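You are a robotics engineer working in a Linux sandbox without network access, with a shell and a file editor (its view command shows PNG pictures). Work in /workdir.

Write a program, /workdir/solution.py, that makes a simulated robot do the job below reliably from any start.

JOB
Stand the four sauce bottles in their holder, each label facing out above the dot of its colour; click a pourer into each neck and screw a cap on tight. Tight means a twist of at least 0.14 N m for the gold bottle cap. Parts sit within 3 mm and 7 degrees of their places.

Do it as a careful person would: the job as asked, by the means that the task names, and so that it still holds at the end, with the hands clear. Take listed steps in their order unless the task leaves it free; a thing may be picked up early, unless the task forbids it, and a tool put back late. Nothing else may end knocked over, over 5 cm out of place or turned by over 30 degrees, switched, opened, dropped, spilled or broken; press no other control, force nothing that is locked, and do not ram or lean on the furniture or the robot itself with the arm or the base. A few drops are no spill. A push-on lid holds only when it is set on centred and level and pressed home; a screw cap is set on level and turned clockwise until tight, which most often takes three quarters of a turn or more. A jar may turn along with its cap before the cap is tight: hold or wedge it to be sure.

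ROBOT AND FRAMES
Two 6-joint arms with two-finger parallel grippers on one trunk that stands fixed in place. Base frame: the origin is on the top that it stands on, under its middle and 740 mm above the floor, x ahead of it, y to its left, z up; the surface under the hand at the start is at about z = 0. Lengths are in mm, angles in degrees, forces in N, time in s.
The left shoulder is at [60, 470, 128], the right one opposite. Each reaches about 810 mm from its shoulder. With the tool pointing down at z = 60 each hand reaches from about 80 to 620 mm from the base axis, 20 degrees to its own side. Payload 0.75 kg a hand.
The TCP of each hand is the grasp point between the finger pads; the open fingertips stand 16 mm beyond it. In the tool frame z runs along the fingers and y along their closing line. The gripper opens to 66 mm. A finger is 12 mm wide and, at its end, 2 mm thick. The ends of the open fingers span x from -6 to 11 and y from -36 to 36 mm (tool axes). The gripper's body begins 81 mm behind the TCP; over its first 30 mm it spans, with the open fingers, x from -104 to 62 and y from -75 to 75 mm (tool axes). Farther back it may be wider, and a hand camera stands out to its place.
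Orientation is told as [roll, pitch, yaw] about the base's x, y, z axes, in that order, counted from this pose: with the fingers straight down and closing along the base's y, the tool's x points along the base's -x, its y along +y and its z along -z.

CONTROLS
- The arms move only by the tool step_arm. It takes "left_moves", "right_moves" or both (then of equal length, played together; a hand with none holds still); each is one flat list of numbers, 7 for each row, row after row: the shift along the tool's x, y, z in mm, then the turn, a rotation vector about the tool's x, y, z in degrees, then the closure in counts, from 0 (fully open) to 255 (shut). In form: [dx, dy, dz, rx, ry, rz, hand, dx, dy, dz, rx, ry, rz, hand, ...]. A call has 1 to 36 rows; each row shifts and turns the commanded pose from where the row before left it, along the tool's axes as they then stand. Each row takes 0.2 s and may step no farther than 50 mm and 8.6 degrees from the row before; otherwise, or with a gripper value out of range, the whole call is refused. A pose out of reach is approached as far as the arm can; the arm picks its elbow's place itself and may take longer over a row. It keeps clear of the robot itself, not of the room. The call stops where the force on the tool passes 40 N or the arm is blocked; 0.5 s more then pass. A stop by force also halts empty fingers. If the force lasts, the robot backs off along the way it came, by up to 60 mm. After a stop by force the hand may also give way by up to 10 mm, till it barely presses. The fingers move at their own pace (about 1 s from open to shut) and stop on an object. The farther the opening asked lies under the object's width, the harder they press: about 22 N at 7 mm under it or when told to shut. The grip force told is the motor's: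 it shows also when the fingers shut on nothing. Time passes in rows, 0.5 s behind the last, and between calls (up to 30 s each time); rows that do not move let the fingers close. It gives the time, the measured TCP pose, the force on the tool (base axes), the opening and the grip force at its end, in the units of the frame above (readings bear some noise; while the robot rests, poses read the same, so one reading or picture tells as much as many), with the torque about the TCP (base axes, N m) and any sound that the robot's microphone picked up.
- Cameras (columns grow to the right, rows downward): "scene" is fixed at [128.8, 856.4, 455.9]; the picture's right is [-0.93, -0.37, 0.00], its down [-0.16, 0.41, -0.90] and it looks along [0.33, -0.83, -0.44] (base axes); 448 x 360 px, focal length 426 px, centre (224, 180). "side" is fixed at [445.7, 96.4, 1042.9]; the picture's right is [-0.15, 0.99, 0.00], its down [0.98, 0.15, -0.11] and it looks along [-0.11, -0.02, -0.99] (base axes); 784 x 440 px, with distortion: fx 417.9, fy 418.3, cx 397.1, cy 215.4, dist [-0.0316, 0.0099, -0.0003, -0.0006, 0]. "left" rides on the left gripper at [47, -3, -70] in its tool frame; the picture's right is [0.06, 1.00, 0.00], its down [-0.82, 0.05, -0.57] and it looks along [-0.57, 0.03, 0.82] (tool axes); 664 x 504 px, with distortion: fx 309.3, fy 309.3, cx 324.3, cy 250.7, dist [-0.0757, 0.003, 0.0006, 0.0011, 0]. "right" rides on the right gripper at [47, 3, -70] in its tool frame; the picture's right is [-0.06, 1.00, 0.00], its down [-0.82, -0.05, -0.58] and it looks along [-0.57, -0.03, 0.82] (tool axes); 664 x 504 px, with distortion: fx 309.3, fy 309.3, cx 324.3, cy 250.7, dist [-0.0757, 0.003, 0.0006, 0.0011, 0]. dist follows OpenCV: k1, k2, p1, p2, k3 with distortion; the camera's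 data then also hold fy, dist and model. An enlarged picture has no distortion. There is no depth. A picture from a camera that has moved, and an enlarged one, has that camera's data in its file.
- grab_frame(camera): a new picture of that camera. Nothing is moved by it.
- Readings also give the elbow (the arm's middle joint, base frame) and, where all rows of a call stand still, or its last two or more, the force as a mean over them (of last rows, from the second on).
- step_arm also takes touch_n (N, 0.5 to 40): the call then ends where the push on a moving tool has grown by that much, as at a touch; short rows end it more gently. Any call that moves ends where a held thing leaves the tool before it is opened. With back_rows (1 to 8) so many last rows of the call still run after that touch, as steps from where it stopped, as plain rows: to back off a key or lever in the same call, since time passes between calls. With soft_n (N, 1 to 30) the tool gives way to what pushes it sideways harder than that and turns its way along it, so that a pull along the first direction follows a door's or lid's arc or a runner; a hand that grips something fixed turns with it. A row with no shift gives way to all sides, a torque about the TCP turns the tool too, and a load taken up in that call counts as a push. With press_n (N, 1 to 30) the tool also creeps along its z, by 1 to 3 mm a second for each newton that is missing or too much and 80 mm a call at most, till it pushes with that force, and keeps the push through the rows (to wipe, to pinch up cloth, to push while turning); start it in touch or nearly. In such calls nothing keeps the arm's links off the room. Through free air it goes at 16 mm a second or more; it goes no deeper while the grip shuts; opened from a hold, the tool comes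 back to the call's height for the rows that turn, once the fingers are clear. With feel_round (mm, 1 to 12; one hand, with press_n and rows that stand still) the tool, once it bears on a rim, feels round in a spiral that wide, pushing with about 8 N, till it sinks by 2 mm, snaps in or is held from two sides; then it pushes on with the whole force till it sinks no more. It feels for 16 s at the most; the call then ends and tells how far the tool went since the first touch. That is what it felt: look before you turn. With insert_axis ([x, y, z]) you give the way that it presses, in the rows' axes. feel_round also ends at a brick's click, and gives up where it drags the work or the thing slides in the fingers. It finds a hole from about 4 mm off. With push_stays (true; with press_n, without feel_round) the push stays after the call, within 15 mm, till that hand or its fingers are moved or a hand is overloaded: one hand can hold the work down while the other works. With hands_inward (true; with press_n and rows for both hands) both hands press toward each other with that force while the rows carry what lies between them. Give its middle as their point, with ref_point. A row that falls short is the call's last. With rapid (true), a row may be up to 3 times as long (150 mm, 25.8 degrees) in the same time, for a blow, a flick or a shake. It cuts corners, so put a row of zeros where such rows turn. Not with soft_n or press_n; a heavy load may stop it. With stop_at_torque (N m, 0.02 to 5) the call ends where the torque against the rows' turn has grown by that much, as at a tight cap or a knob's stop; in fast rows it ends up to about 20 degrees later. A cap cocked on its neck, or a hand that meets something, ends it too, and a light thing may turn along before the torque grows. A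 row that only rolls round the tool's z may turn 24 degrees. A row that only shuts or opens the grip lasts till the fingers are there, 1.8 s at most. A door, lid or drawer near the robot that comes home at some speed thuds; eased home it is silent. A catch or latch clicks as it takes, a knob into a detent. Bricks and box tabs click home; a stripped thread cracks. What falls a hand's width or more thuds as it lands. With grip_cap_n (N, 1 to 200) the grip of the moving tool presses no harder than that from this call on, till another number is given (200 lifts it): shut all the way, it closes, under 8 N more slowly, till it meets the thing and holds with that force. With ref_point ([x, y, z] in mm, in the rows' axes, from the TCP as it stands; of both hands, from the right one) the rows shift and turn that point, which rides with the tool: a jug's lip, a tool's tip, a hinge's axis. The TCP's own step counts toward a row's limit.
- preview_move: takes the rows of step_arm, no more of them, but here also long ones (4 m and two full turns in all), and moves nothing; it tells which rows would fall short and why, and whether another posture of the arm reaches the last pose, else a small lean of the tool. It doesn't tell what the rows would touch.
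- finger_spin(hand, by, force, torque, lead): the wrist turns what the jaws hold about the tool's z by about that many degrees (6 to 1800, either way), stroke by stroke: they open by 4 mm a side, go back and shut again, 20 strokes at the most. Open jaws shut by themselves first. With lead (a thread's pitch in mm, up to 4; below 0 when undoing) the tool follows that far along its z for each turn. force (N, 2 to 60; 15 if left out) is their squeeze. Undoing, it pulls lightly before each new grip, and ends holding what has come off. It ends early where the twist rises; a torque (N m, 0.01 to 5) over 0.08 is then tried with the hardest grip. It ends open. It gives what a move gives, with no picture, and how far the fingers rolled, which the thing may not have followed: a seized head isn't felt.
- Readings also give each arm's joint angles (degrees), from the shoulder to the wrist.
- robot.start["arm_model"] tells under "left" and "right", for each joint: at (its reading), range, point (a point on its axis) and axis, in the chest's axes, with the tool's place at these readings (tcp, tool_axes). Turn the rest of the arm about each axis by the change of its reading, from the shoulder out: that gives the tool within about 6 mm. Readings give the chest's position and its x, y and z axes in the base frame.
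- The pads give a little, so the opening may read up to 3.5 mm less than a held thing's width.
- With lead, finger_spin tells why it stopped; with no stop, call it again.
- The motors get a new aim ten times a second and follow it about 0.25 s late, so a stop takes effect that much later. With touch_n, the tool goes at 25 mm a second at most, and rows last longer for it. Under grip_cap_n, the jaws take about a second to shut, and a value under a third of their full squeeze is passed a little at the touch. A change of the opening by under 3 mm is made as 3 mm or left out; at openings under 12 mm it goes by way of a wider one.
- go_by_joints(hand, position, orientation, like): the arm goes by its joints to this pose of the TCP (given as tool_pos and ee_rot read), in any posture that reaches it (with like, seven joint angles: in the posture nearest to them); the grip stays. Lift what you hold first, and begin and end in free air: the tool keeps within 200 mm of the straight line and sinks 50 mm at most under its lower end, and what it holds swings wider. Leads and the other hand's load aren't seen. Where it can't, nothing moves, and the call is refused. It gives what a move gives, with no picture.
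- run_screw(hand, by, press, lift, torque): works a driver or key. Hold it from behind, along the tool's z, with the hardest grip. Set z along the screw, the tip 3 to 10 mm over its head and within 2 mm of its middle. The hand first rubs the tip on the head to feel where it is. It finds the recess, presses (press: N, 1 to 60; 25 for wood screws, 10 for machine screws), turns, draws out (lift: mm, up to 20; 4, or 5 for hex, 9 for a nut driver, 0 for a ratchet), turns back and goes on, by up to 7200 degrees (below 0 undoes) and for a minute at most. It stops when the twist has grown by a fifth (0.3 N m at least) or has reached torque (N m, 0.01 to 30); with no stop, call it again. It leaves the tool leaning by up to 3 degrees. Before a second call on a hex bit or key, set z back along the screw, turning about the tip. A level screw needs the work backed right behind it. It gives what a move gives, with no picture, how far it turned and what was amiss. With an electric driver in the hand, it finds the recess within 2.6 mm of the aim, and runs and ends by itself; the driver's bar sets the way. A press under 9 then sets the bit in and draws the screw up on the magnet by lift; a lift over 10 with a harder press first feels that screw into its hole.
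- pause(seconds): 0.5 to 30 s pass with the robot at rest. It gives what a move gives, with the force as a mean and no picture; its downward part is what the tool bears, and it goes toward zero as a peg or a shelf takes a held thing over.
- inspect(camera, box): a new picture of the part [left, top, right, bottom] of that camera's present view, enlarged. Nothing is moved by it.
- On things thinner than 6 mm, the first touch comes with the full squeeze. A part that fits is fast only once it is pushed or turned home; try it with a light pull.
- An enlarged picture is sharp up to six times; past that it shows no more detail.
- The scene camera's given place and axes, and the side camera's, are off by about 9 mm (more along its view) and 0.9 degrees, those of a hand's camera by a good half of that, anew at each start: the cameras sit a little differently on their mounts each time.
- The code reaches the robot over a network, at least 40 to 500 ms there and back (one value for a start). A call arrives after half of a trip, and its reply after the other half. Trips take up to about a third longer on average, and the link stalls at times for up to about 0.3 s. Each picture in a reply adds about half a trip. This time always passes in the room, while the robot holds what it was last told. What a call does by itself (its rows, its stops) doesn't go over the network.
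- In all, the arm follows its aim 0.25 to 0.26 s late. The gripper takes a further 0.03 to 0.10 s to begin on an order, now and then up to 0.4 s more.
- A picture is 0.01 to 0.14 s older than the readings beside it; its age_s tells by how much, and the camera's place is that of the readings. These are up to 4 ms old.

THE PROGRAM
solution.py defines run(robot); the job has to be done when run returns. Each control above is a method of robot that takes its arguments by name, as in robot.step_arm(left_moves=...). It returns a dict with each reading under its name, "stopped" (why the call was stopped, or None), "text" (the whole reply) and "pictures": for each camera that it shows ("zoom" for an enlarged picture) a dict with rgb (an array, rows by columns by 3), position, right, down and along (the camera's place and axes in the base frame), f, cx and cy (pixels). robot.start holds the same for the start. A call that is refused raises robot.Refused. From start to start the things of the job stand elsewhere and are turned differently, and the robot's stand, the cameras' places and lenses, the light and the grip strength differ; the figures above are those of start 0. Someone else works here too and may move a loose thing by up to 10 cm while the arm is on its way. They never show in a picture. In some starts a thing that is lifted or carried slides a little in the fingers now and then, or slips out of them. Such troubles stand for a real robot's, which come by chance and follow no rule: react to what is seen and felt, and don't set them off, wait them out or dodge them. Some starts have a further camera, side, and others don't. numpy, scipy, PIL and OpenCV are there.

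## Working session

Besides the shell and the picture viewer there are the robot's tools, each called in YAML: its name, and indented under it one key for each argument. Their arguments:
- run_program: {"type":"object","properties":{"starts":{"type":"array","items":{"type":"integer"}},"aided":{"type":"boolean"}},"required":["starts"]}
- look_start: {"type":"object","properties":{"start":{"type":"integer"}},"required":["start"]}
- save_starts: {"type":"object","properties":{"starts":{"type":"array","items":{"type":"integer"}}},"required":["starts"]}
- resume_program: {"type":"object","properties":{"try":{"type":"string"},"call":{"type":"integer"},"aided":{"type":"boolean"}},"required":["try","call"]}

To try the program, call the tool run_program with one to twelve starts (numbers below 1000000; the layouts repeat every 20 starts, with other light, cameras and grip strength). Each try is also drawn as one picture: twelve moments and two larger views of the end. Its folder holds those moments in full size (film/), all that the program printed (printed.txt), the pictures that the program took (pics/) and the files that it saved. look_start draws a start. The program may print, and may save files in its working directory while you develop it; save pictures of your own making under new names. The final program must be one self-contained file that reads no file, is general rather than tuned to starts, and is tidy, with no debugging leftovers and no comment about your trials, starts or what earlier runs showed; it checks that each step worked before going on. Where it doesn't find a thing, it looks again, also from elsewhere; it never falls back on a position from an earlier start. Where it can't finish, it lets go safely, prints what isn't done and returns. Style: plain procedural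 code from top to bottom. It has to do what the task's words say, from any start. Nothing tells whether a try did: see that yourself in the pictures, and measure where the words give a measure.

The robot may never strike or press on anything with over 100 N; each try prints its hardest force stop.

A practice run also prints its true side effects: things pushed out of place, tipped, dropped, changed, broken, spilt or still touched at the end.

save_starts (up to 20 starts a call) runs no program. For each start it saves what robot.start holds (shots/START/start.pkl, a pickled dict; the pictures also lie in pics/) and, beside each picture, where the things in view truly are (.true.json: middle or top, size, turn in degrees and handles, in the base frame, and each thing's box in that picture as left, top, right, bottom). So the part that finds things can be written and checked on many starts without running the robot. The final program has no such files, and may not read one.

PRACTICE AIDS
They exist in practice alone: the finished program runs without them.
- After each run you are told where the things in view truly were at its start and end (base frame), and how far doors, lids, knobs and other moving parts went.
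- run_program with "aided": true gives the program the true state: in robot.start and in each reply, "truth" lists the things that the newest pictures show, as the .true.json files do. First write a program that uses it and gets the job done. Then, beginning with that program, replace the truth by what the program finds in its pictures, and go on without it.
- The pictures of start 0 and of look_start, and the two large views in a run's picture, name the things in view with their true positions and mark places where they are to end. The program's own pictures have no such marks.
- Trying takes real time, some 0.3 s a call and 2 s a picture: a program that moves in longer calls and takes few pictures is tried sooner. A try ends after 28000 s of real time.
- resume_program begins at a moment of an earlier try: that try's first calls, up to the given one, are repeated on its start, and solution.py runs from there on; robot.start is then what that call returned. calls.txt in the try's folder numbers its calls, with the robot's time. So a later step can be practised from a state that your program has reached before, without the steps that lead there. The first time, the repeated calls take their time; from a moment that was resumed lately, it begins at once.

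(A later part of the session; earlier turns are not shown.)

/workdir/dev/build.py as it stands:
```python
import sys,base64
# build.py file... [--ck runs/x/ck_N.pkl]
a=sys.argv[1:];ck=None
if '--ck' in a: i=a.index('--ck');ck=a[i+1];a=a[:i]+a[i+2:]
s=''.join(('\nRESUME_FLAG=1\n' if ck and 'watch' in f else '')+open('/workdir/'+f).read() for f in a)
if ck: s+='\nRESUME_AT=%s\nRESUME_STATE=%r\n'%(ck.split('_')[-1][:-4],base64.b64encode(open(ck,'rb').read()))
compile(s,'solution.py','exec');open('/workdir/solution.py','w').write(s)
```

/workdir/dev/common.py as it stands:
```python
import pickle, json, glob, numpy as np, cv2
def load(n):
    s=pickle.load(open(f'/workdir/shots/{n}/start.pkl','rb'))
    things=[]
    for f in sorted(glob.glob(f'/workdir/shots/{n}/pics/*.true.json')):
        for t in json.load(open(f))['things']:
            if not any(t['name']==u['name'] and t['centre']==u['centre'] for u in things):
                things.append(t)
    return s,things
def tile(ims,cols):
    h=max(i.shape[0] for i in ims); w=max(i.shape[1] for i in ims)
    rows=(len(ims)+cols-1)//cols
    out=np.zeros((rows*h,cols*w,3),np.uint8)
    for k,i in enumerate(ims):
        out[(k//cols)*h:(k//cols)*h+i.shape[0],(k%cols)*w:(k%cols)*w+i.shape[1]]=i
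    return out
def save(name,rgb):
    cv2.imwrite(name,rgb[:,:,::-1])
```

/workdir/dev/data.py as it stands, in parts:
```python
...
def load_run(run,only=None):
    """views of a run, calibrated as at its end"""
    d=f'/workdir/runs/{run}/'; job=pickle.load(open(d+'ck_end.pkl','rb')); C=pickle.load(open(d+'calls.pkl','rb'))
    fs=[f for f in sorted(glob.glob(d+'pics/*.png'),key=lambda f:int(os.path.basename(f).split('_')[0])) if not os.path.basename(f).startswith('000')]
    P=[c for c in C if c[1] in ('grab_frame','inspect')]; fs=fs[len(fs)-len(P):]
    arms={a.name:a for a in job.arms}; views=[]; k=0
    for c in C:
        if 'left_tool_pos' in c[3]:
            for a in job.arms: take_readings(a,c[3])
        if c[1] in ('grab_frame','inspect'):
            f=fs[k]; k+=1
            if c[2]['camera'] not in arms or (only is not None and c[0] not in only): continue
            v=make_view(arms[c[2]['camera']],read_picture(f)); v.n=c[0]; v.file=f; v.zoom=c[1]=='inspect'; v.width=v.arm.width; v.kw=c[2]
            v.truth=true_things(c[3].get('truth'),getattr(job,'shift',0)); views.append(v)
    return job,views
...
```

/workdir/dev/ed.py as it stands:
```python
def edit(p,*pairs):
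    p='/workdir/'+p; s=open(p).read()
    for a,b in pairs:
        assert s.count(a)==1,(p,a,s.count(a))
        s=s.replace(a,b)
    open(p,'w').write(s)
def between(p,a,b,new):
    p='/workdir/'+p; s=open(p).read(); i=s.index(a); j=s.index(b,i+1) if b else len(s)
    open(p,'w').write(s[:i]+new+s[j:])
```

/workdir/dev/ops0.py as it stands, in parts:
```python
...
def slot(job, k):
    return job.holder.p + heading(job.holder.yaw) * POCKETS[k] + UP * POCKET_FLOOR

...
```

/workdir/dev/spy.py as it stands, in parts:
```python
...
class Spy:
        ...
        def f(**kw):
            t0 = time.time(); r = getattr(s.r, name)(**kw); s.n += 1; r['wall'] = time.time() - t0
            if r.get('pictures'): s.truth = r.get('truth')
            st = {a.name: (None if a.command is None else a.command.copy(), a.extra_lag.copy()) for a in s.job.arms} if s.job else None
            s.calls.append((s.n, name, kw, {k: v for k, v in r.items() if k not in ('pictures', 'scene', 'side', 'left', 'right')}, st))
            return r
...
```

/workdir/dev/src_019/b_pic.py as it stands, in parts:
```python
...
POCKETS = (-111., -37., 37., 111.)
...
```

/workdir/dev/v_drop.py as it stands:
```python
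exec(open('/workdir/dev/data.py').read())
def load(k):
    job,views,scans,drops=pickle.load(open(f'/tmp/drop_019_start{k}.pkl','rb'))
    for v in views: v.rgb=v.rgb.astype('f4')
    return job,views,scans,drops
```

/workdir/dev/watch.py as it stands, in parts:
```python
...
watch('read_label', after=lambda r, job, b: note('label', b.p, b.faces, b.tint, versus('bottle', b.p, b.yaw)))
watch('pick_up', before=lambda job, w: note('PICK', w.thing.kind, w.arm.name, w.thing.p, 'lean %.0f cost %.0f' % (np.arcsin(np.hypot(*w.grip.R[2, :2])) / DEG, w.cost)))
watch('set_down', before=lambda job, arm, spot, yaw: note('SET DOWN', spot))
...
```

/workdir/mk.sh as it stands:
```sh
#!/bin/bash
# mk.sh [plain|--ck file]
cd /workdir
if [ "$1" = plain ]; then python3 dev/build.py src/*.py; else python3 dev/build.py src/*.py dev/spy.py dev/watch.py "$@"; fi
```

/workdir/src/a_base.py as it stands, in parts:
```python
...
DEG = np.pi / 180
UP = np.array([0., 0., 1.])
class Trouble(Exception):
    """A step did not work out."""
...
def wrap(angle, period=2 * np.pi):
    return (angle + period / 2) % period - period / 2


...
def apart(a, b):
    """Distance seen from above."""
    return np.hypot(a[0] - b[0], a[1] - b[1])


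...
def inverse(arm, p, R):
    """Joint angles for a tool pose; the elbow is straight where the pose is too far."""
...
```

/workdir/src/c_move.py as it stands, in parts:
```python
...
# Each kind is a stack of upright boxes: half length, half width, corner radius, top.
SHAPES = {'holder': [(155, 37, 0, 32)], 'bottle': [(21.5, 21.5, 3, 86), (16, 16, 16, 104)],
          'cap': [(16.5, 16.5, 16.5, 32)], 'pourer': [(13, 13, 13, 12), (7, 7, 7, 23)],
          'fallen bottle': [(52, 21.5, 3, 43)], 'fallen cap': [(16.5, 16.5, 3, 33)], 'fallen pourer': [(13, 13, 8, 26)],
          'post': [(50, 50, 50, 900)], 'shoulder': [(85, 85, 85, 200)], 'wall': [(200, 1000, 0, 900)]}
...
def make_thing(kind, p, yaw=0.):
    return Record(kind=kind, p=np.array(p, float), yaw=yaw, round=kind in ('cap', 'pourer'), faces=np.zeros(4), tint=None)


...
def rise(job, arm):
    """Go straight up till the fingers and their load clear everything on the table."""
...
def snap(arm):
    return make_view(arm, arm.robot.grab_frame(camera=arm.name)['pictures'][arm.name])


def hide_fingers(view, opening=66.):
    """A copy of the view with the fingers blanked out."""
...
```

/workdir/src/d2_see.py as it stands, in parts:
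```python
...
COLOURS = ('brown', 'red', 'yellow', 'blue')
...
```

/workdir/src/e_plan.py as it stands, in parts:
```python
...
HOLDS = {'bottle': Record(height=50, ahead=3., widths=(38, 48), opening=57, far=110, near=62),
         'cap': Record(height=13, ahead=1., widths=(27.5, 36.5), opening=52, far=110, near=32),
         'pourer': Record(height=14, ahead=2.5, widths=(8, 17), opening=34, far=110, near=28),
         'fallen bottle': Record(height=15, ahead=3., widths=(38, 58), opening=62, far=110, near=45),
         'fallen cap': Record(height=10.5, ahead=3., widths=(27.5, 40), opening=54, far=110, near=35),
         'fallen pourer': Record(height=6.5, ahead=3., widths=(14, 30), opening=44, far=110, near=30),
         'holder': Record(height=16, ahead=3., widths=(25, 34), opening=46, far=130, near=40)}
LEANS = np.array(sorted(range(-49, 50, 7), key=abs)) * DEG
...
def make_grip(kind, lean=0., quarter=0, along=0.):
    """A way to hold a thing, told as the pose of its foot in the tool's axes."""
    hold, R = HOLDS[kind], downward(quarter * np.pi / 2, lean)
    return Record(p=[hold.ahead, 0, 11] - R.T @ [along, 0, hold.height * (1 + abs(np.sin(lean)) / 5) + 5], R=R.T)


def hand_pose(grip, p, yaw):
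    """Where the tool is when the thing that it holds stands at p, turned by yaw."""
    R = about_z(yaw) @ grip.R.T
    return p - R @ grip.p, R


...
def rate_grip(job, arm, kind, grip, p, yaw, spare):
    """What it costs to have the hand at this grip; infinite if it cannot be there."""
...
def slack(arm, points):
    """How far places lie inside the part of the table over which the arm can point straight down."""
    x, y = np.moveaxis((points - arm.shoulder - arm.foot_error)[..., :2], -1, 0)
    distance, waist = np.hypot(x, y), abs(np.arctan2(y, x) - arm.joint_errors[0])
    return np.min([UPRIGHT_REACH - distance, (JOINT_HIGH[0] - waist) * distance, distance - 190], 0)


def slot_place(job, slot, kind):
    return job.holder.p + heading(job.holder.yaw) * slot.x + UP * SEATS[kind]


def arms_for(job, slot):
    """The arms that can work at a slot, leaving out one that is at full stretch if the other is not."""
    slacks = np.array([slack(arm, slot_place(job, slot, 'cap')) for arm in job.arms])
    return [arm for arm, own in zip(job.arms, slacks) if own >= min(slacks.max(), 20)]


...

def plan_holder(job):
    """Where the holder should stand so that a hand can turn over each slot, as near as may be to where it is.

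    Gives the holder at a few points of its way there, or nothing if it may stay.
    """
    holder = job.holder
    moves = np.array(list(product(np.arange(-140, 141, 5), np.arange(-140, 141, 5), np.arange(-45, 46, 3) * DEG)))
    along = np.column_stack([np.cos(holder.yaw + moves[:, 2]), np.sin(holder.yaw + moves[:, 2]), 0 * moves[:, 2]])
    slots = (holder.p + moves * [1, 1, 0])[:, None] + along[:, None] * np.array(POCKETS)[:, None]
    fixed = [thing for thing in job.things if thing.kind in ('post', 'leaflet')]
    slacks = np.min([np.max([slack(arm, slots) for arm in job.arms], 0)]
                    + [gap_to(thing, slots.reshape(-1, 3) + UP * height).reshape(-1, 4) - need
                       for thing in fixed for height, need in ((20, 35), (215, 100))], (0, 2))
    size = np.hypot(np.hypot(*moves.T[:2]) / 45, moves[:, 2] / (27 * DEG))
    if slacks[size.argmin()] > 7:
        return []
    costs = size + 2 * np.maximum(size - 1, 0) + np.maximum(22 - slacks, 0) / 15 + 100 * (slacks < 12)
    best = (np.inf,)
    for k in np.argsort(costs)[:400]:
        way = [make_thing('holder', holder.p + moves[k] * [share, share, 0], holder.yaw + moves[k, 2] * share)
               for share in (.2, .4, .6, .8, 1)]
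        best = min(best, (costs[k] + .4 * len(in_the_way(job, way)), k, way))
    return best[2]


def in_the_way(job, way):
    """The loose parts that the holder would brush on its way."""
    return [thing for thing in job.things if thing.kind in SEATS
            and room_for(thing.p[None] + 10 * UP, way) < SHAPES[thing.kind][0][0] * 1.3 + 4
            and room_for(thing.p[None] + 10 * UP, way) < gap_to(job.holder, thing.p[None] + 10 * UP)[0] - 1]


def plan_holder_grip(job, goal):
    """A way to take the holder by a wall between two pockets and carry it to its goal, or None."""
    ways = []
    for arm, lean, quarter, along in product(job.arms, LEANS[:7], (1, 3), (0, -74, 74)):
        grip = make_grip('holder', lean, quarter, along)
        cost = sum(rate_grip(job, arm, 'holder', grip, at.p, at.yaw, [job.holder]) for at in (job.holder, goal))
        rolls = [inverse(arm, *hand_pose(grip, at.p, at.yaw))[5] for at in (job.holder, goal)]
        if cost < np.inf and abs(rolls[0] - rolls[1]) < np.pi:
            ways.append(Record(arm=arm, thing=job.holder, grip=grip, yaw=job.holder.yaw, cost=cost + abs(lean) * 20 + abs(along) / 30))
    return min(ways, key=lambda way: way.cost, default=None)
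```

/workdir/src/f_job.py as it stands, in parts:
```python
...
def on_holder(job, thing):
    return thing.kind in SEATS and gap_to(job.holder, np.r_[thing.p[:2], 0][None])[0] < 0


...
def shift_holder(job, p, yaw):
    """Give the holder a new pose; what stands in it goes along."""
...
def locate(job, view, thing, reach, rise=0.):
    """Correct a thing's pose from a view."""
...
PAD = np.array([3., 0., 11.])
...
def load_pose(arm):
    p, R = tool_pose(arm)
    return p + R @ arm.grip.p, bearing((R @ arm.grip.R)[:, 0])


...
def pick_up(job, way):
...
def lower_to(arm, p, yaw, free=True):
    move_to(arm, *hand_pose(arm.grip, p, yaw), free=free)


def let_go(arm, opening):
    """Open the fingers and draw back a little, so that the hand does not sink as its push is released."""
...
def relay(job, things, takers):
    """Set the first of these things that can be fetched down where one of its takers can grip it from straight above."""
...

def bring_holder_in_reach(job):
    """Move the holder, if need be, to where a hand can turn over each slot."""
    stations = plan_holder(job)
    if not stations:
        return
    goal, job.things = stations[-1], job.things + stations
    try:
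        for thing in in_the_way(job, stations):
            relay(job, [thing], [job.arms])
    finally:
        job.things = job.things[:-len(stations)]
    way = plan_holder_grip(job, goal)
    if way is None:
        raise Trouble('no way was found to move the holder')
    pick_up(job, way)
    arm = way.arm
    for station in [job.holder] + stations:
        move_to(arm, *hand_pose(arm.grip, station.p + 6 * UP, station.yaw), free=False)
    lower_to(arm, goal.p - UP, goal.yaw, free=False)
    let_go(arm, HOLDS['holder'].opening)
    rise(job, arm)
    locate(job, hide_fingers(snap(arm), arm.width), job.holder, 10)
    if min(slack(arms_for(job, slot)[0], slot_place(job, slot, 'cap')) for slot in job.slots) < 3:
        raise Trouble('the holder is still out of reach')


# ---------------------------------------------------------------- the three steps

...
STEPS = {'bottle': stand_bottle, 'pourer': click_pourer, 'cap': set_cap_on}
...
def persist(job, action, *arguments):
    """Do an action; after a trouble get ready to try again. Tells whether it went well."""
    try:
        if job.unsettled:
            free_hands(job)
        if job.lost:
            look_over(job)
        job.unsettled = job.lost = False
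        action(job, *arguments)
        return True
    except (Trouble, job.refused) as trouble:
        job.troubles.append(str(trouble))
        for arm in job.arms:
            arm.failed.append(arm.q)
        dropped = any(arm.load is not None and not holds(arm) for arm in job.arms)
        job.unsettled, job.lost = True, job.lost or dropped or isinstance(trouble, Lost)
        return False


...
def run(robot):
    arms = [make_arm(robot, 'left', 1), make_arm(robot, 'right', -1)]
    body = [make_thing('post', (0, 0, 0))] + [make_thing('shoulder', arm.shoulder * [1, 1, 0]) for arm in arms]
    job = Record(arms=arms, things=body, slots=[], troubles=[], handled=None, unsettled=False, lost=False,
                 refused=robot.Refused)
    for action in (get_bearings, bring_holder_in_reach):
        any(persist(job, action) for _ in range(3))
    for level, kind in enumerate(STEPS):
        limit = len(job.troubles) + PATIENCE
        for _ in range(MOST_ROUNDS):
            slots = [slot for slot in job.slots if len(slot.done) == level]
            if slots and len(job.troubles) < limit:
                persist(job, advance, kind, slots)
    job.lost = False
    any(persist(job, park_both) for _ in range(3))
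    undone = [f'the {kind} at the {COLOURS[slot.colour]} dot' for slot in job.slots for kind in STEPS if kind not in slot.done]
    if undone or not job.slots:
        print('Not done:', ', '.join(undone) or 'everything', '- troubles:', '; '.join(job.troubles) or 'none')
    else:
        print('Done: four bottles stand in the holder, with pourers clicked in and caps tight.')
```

```bash
cd /workdir && rm -rf dev/src_021 && cp -r src dev/src_021 && python3 - <<'E'
exec(open('/workdir/dev/ed.py').read())
edit('src/c_move.py',("SHAPES = {'holder': [(155, 37, 0, 32)], 'bottle': [(21.5, 21.5, 3, 86), (16, 16, 16, 104)],\n          'cap': [(16.5, 16.5, 16.5, 32)], 'pourer': [(13, 13, 13, 12), (7, 7, 7, 23)],\n",
"SHAPES = {'holder': [(155, 37, 0, 32)], 'full holder': [(155, 37, 0, 32)],\n          'bottle': [(21.5, 21.5, 3, 86), (16, 16, 16, 104)],\n          'cap': [(16.5, 16.5, 16.5, 32)], 'pourer': [(13, 13, 13, 12), (7, 7, 7, 23)],\n"))
edit('src/e_plan.py',("""opening=46, far=130, near=40)}""","""opening=46, far=130, near=40),
         'full holder': Record(height=62, ahead=3., widths=(38, 50), opening=62, far=150, near=100)}"""),
("""def plan_holder(job):
""","""def holder_stations(holder, shift, turned):
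    \"\"\"The holder at a few points of a move.\"\"\"
    return [make_thing('holder', holder.p + shift * share, holder.yaw + turned * share) for share in (.2, .4, .6, .8, 1)]


def plan_holder(job):
"""),
("""        way = [make_thing('holder', holder.p + moves[k] * [share, share, 0], holder.yaw + moves[k, 2] * share)
               for share in (.2, .4, .6, .8, 1)]
""","""        way = holder_stations(holder, moves[k] * [1, 1, 0], moves[k, 2])
"""))
between('src/e_plan.py',"def plan_holder_grip",None,'''def plan_holder_grip(job, goal):
    """A way to take the holder by a wall between two pockets, or by a bottle, and bring it to its goal; or None."""
    holder, ways = job.holder, []
    quarters, places = ((1, 3), (0, -74, 74)) if holder.kind == 'holder' else ((0, 2), POCKETS)
    moving = [holder] + [thing for thing in job.things if on_holder(job, thing)]
    for arm, lean, quarter, along in product(job.arms, LEANS[:7], quarters, places):
        grip = make_grip(holder.kind, lean, quarter, along)
        cost = sum(rate_grip(job, arm, holder.kind, grip, at.p, at.yaw, spare) for at, spare in ((holder, [holder]), (goal, moving)))
        rolls = [inverse(arm, *hand_pose(grip, at.p, at.yaw))[5] for at in (holder, goal)]
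        if cost < np.inf and abs(rolls[0] - rolls[1]) < np.pi:
            ways.append(Record(arm=arm, thing=holder, grip=grip, yaw=holder.yaw, cost=cost + abs(lean) * 20 + abs(along) / 15))
    return min(ways, key=lambda way: way.cost, default=None)
''')
between('src/f_job.py',"def bring_holder_in_reach","# ---------------------------------------------------------------- the three steps",'''def move_holder(job, way, stations, lift):
    arm, holder, goal = way.arm, job.holder, stations[-1]
    pick_up(job, way)
    job.home = job.home or make_thing('holder', holder.p, holder.yaw)
    for station in [holder] + stations:
        lower_to(arm, station.p + lift * UP, station.yaw, free=False)
    lower_to(arm, goal.p - UP, goal.yaw, free=False)
    arm.load = None
    shift_holder(job, *load_pose(arm))
    let_go(arm, HOLDS[holder.kind].opening)
    rise(job, arm)
    locate(job, hide_fingers(snap(arm), arm.width), holder, 10)


def bring_holder_in_reach(job):
    """Move the holder, if need be, to where a hand can turn over each slot."""
    stations = plan_holder(job)
    if not stations:
        return
    job.things = job.things + stations
    try:
        for thing in in_the_way(job, stations):
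            relay(job, [thing], [job.arms])
    finally:
        job.things = job.things[:-len(stations)]
    way = plan_holder_grip(job, stations[-1])
    if way is None:
        raise Trouble('no way was found to move the holder')
    move_holder(job, way, stations, 6)
    if min(slack(arms_for(job, slot)[0], slot_place(job, slot, 'cap')) for slot in job.slots) < 3:
        raise Trouble('the holder is still out of reach')


def holder_is_displaced(job):
    return job.home is not None and (apart(job.holder.p, job.home.p) > 42 or abs(wrap(job.holder.yaw - job.home.yaw)) > 26 * DEG)


def put_holder_back(job):
    """Slide the full holder back to where it stood, or as near to there as a hand gets."""
    holder = job.holder
    holder.kind = 'full holder'
    for share in (1, .75, .5):
        stations = holder_stations(holder, (job.home.p - holder.p) * [share, share, 0], wrap(job.home.yaw - holder.yaw) * share)
        way = plan_holder_grip(job, stations[-1])
        if way:
            return move_holder(job, way, stations, 0)
    raise Trouble('no way was found to put the holder back')


''')
between('src/f_job.py',"    job.lost = False\n    any(persist(job, park_both)",None,'''    undone = [f'the {kind} at the {COLOURS[slot.colour]} dot' for slot in job.slots for kind in STEPS if kind not in slot.done]
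    for _ in range(3):
        if not undone and holder_is_displaced(job):
            persist(job, put_holder_back)
    undone += ['putting the holder back'] * holder_is_displaced(job)
    job.lost = False
    any(persist(job, park_both) for _ in range(3))
    if undone or not job.slots:
        print('Not done:', ', '.join(undone) or 'everything', '- troubles:', '; '.join(job.troubles) or 'none')
    else:
        print('Done: four bottles stand in the holder, with pourers clicked in and caps tight.')
''')
edit('src/f_job.py',("slots=[], troubles=[], handled=None, unsettled=False, lost=False,\n                 refused=robot.Refused)","slots=[], troubles=[], handled=None, home=None,\n                 unsettled=False, lost=False, refused=robot.Refused)"))
E
sed -i 's/handled=None, unsettled/handled=None, home=None, unsettled/' dev/t_drop.py
for k in 15 36 41 42; do ls runs/021_start$k/ck_*.pkl | sed 's/.*ck_//; s/.pkl//' | sort -n | tr '\n' ' '; echo; done
cat > /tmp/t4.py <<'E'
exec(open('/workdir/dev/data.py').read())
import time
for k in (15,36,41,42,9,52):
    d=f'/workdir/runs/021_start{k}/'; cks=sorted(int(f.split('_')[-1][:-4]) for f in glob.glob(d+'ck_[0-9]*.pkl'))
    first=pickle.load(open(d+f'ck_{cks[0]}.pkl','rb')); job=pickle.load(open(d+'ck_end.pkl','rb')); job.home=first.holder
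    def move_holder(job,way,stations,lift):
        g=way.grip; print('   ',way.arm.name,'cost %.1f'%way.cost,'lean %.0f'%(np.arccos(-g.R[2,2])/DEG),'along',(g.R.T@(PAD-g.p)).round(),stations[-1].p,stations[-1].yaw/DEG)
    print(k,job.home.p,job.home.yaw/DEG,job.holder.p,job.holder.yaw/DEG,holder_is_displaced(job)); t0=time.time()
    put_holder_back(job)
E
python3 /tmp/t4.py
```

```text
end 47 64 101 128 144 170 185 210 227 246 266 292 308 326 373 416 438 478 498 521 587 589 
end 44 62 98 130 148 169 184 207 224 243 258 280 298 315 362 408 456 472 517 520 
end 46 63 101 123 147 164 188 206 230 247 263 280 330 345 393 409 456 474 519 522 
end 44 61 100 123 138 165 180 206 223 226 276 295 311 330 348 396 414 458 478 521 543 590 593 
15 [431.81 -31.01   0.  ] 273.172693937869 [375.34  -7.07  -0.  ] -81.30696579580722 True
    right cost 17.5 lean 0 along [37.  0. 67.] [431.81 -31.01   0.  ] -86.82730606213097
36 [227.25 -19.02   0.  ] 356.13545532308063 [286.24  -4.81  -0.31] -33.70086224311109 True
    left cost 14.0 lean 0 along [37. -0. 67.] [227.25 -19.02  -0.31] -3.8645446769192895
41 [432.93  87.05   0.  ] 119.29385807699117 [371.71  73.36  -0.37] 92.23009313038965 True
    left cost 15.9 lean 0 along [37.  0. 67.] [432.93  87.05  -0.37] 119.2938580769912
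42 [167.44 112.97   0.  ] -0.432182777555572 [248.56 129.45  -0.  ] -42.44219039933507 True
    left cost 13.7 lean 0 along [37. -0. 67.] [167.44 112.97   0.  ] -0.43218277755557244
9 [365.59  91.16   0.  ] 181.06754258652924 [349.26 107.5   -0.77] -169.83964693480652 False
    left cost 17.7 lean 0 along [-37.   0.  67.] [365.59  91.16  -0.77] -178.9324574134707
52 [393.96  -6.98   0.  ] 95.89057771057014 [358.54  -2.26  -1.06] 92.64094608206476 False
    right cost 16.2 lean 0 along [-37.   0.  67.] [393.96  -6.98  -1.06] 95.89057771057014
```

```bash
cd /workdir && cat > /tmp/t5.py <<'E'
exec(open('/workdir/dev/data.py').read())
for f in sorted(glob.glob('/tmp/first_*.pkl'),key=lambda f:int(f.split('start')[1][:-4])%20):
    job,views=pickle.load(open(f,'rb'))
    s=plan_holder(job)
    if s: print(int(f.split('start')[1][:-4])%20,'%.0f mm %.0f deg'%(apart(s[-1].p,job.holder.p),(s[-1].yaw-job.holder.yaw)/DEG),end=' | ')
E
python3 /tmp/t5.py; ./mk.sh
```

```text
1 62 mm -24 deg | 2 81 mm -42 deg | 6 20 mm 6 deg | 6 21 mm 3 deg | 9 21 mm 9 deg | 12 35 mm -3 deg | 13 15 mm 12 deg | 14 38 mm -12 deg | 15 60 mm 6 deg | 16 62 mm -30 deg | 16 62 mm -30 deg | 17 60 mm -9 deg | 17 60 mm -12 deg | 
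```

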